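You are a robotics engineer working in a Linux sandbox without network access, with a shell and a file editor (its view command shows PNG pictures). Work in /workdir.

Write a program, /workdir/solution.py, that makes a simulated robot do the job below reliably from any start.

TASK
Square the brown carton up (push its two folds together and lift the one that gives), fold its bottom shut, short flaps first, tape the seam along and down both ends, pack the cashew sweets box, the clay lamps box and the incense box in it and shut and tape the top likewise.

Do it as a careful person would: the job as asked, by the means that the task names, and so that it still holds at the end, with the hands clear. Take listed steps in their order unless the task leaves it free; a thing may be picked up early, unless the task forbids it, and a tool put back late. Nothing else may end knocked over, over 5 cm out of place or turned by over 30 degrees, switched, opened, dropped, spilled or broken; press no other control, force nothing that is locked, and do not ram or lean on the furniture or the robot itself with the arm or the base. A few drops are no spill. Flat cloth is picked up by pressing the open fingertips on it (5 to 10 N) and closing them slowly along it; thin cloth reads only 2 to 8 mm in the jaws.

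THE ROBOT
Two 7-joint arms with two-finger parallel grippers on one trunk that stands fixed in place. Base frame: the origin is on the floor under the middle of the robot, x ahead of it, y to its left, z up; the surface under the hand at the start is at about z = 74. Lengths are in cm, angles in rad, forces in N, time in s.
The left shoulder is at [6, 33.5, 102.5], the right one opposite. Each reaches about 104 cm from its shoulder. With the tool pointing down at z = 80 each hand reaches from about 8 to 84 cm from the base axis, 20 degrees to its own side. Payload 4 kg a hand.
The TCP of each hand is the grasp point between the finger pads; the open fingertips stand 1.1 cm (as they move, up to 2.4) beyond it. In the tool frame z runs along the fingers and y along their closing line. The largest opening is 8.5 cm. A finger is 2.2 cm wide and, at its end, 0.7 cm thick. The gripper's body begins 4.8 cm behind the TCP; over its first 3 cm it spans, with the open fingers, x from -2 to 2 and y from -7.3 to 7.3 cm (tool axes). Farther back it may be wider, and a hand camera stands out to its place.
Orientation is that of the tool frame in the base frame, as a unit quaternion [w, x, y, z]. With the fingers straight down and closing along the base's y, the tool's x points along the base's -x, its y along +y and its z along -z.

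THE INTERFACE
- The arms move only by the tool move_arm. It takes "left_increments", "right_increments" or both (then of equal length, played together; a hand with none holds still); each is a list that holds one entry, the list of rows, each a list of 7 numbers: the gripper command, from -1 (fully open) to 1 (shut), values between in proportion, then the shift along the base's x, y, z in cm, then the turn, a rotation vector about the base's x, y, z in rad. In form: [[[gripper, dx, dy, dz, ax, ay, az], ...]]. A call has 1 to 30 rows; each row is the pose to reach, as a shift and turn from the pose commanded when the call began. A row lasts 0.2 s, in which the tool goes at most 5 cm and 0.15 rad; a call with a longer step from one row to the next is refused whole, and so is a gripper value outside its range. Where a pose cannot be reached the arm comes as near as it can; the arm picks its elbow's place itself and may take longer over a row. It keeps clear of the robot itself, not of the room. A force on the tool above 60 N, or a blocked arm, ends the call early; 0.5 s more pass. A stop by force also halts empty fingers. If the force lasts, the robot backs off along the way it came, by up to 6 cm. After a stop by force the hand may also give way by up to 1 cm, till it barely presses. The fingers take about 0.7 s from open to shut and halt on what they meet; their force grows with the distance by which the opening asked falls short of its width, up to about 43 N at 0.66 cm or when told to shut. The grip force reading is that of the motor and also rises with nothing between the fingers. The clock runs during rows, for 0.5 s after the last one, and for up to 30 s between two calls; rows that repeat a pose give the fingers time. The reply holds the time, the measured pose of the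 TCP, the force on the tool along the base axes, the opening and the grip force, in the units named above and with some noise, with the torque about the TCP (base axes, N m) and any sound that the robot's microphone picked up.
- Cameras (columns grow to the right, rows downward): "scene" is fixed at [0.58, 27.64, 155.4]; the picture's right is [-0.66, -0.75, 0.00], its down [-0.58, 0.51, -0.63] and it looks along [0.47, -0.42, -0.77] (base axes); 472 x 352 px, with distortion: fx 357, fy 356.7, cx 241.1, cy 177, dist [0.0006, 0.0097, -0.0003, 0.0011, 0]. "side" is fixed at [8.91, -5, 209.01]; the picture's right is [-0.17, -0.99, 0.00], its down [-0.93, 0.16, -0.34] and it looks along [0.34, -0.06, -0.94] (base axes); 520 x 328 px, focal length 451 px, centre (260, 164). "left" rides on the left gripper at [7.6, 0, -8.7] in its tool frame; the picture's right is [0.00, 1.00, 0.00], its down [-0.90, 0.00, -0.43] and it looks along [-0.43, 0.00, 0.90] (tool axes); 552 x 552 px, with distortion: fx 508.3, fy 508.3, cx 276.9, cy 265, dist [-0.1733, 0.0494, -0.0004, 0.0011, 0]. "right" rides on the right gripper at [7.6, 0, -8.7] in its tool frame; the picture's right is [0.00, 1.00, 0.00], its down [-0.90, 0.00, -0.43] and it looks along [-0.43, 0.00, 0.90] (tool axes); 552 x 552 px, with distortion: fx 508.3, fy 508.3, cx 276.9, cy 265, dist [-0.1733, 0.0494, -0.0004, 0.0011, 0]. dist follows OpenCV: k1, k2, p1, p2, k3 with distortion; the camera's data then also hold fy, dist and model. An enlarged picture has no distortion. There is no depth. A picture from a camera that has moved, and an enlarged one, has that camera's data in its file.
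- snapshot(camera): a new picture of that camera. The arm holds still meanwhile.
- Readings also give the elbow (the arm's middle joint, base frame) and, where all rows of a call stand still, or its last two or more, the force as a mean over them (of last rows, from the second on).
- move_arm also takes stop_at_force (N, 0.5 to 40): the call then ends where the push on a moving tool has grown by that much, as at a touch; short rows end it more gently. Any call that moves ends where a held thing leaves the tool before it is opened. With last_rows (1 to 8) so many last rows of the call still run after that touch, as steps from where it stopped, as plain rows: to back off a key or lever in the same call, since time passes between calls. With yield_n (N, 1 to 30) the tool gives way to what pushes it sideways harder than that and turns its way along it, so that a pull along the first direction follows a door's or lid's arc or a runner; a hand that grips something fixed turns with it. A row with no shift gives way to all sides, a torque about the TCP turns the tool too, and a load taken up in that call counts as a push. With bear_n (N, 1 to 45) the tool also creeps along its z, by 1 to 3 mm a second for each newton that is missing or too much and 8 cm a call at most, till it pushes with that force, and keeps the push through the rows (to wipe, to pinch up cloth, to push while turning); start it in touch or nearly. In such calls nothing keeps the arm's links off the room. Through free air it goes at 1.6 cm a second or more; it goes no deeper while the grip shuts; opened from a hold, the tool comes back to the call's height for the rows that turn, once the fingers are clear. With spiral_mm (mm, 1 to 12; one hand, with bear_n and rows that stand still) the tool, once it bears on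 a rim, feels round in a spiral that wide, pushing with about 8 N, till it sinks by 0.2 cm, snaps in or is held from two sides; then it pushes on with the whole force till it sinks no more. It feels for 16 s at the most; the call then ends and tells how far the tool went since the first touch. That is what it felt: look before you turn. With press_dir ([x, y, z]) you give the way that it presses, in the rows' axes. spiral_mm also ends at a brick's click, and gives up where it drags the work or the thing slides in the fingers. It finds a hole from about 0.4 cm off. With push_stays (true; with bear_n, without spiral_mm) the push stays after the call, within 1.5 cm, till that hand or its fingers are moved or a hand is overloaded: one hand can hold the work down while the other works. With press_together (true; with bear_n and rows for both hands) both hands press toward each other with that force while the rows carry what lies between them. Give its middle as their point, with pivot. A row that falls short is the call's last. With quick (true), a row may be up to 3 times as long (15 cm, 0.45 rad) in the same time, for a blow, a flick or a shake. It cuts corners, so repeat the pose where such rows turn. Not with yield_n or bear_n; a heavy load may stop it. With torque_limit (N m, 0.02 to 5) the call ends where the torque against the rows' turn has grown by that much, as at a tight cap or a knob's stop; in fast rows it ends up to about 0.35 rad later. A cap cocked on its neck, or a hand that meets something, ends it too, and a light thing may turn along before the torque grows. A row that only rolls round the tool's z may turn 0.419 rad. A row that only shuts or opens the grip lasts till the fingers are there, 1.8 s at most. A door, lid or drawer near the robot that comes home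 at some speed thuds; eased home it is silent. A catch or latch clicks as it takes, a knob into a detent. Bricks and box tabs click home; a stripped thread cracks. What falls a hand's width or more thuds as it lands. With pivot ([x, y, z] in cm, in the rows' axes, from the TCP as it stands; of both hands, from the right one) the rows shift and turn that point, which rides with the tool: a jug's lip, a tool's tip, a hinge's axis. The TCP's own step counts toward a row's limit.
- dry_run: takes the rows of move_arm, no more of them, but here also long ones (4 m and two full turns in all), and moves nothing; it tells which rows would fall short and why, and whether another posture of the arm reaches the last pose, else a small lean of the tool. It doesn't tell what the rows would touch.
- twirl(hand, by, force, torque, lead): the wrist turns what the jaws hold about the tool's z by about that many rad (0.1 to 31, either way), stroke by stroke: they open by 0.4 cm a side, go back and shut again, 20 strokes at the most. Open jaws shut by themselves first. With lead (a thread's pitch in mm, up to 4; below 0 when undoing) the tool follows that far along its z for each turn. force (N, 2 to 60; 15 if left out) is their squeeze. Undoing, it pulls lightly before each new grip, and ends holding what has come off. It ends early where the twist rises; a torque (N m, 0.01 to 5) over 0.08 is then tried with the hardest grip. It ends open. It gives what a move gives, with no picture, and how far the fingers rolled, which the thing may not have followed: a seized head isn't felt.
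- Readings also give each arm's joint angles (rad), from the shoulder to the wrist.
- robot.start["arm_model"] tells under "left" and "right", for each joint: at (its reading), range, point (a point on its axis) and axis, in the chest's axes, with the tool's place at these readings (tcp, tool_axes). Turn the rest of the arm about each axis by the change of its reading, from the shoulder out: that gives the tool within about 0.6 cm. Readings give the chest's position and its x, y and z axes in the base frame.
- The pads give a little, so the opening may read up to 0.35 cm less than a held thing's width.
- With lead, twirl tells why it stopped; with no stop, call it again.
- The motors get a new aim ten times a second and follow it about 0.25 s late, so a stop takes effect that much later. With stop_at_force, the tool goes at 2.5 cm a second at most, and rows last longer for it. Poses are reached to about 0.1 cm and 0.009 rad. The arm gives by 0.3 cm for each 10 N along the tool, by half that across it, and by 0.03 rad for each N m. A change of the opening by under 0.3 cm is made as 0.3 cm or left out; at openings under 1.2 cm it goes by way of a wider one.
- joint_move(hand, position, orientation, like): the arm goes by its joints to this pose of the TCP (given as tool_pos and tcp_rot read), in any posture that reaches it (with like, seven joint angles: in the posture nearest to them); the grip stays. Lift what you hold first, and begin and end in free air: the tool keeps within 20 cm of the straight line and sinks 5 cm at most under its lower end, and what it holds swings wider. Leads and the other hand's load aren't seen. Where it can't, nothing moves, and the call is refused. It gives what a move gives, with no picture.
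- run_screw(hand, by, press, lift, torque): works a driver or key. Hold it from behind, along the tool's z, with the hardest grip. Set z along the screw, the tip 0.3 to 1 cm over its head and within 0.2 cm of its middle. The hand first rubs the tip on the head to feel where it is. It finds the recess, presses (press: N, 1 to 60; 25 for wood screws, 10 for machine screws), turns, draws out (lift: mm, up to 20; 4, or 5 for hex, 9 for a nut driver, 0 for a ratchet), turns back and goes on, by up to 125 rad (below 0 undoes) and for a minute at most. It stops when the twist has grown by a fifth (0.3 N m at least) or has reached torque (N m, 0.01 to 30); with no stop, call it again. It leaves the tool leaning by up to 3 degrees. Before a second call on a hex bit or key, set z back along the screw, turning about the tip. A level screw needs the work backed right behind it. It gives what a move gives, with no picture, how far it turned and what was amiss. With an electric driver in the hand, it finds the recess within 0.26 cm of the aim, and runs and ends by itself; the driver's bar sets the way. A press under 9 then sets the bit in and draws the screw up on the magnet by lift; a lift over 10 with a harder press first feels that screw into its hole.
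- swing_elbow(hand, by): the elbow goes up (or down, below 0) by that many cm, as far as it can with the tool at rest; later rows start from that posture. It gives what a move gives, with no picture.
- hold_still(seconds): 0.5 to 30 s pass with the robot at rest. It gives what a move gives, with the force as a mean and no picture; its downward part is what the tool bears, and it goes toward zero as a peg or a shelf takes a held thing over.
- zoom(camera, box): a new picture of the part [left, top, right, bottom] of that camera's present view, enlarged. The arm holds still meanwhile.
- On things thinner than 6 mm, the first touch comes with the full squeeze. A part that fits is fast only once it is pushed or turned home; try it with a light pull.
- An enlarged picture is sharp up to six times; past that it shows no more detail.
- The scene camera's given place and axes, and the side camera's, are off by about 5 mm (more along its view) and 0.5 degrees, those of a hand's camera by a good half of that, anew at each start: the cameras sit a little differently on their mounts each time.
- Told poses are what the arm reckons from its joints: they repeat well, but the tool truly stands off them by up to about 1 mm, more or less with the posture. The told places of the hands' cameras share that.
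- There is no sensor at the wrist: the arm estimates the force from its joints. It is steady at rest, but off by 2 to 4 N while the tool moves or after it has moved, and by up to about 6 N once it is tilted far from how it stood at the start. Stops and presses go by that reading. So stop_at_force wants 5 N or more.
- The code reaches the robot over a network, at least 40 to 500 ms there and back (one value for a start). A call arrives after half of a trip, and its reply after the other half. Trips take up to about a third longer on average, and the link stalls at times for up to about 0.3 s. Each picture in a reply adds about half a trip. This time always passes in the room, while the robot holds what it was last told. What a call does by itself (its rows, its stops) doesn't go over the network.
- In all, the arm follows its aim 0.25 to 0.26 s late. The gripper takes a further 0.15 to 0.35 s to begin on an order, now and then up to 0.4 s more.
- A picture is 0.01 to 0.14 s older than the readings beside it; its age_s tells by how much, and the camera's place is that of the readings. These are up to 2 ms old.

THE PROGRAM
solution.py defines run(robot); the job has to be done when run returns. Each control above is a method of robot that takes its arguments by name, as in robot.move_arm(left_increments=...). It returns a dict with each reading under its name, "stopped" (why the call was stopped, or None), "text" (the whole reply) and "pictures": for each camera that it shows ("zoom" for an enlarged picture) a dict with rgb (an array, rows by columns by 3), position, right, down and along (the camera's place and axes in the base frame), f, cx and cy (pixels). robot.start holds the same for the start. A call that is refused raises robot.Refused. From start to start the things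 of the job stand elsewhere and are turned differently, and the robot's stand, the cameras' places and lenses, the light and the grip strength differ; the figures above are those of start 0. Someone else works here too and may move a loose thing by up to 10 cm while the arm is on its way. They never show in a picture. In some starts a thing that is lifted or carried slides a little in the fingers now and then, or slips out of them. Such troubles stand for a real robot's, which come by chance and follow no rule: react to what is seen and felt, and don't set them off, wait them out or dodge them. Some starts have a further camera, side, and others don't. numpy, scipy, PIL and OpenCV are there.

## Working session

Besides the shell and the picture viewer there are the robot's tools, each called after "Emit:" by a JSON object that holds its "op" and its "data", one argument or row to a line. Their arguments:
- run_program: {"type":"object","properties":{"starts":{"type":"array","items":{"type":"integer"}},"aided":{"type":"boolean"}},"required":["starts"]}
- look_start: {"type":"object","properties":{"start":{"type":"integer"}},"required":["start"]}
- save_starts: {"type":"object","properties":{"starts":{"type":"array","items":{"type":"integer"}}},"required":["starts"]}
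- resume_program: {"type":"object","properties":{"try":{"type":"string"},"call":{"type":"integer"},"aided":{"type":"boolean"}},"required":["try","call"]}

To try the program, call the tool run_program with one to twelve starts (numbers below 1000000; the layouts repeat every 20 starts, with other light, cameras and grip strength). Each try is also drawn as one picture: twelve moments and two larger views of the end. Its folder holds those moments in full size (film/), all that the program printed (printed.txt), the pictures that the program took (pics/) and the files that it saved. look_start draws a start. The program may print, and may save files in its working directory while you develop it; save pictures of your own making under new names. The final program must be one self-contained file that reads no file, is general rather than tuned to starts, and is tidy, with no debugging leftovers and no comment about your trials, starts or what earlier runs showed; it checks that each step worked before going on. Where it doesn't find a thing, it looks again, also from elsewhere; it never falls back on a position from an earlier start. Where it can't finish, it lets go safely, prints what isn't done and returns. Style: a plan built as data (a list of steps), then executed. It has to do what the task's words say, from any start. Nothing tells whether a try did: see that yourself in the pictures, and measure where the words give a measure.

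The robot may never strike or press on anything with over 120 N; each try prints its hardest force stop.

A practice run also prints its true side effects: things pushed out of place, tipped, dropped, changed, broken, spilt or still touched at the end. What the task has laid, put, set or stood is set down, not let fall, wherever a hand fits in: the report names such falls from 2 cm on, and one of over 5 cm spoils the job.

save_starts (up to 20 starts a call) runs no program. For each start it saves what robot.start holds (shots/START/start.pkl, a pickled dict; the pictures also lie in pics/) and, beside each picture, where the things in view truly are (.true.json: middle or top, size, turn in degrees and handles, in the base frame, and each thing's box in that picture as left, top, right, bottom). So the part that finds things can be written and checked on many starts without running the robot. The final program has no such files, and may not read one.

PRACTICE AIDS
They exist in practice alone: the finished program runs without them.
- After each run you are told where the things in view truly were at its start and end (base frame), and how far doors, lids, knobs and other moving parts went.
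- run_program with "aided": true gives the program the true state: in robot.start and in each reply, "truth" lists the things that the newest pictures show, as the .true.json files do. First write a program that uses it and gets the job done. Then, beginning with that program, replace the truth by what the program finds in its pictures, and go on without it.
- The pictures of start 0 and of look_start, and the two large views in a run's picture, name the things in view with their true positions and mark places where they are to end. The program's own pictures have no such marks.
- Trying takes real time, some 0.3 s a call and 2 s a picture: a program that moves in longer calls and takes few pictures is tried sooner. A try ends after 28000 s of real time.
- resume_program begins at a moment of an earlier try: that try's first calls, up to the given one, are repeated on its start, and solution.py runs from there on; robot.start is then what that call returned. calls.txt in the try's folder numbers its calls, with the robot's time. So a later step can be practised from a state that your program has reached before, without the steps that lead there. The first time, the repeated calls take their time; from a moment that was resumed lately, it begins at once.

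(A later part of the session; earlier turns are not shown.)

View /workdir/v/ver109a.png

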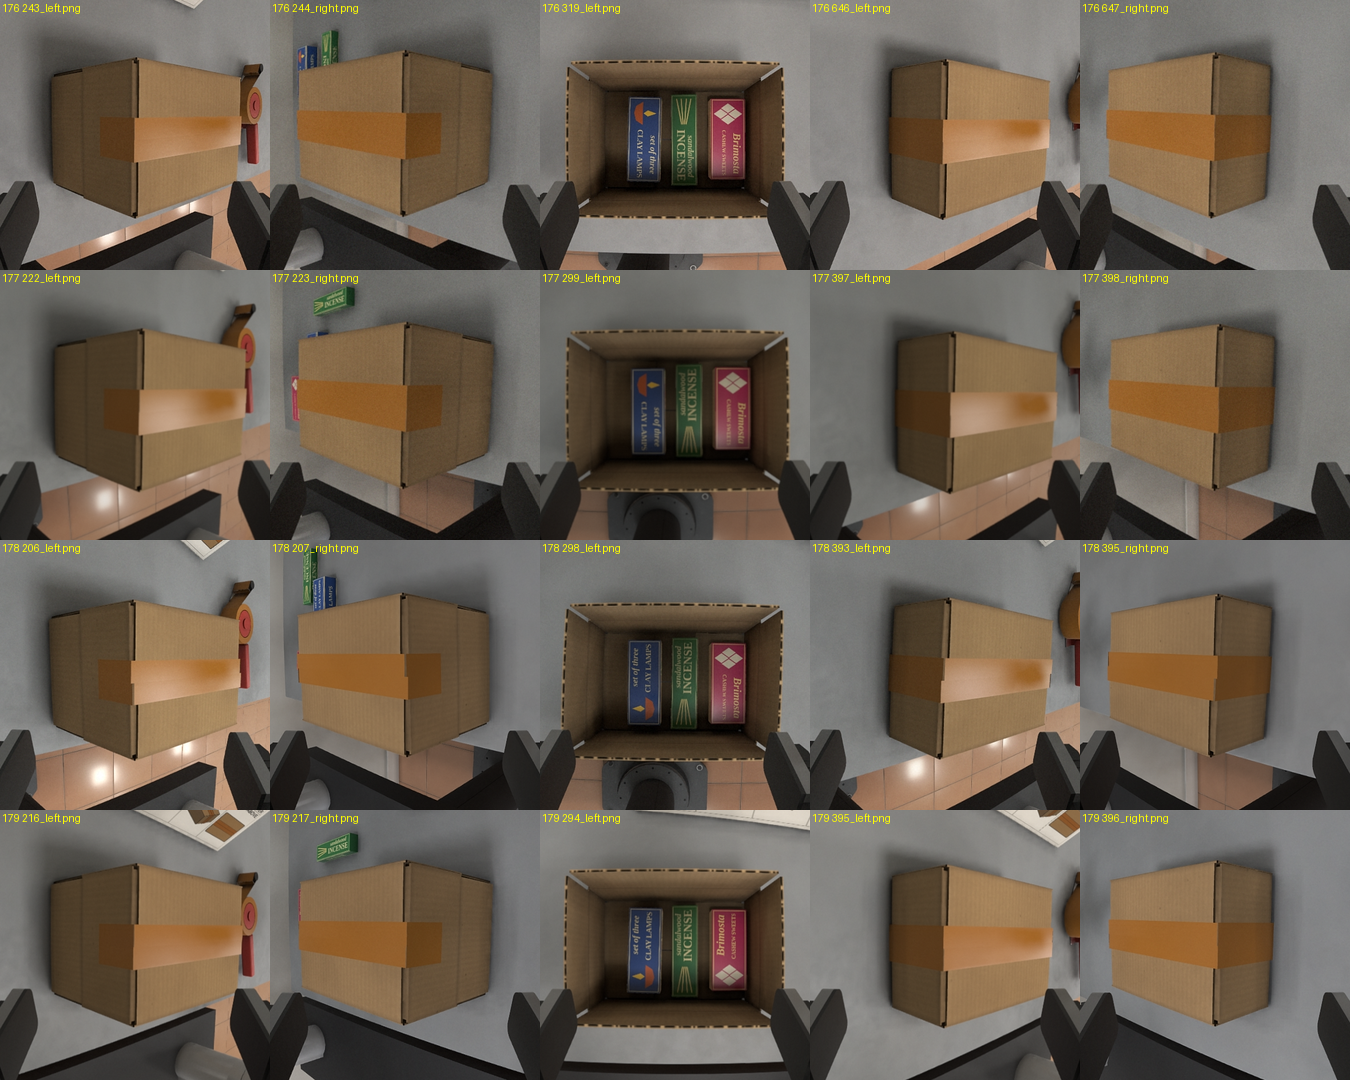

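View /workdir/v/ver109b.png

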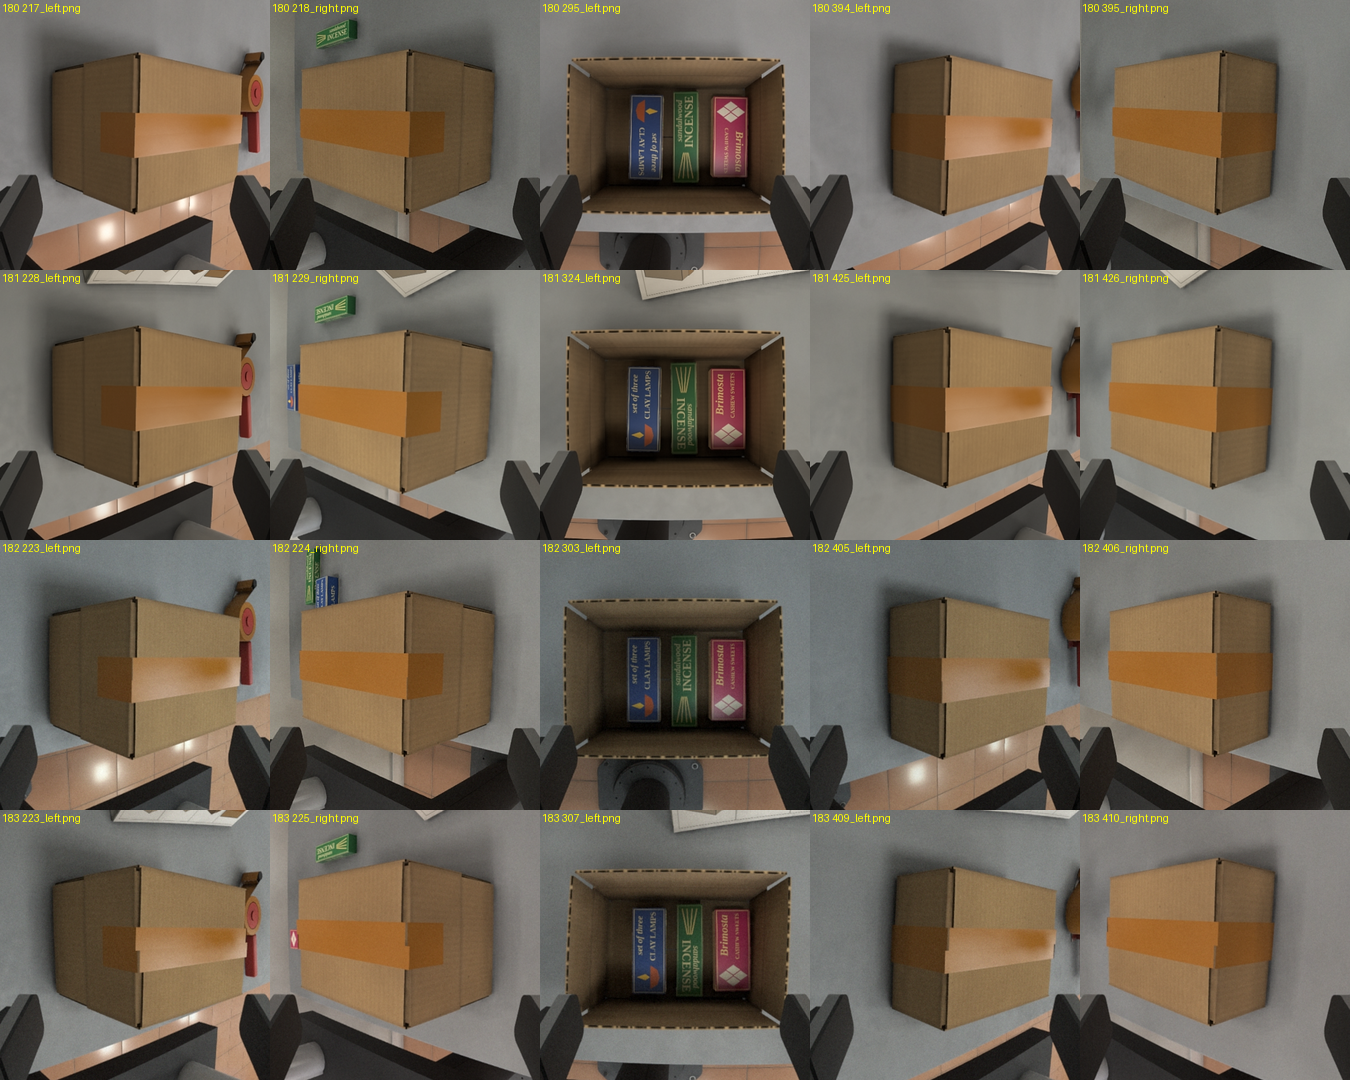

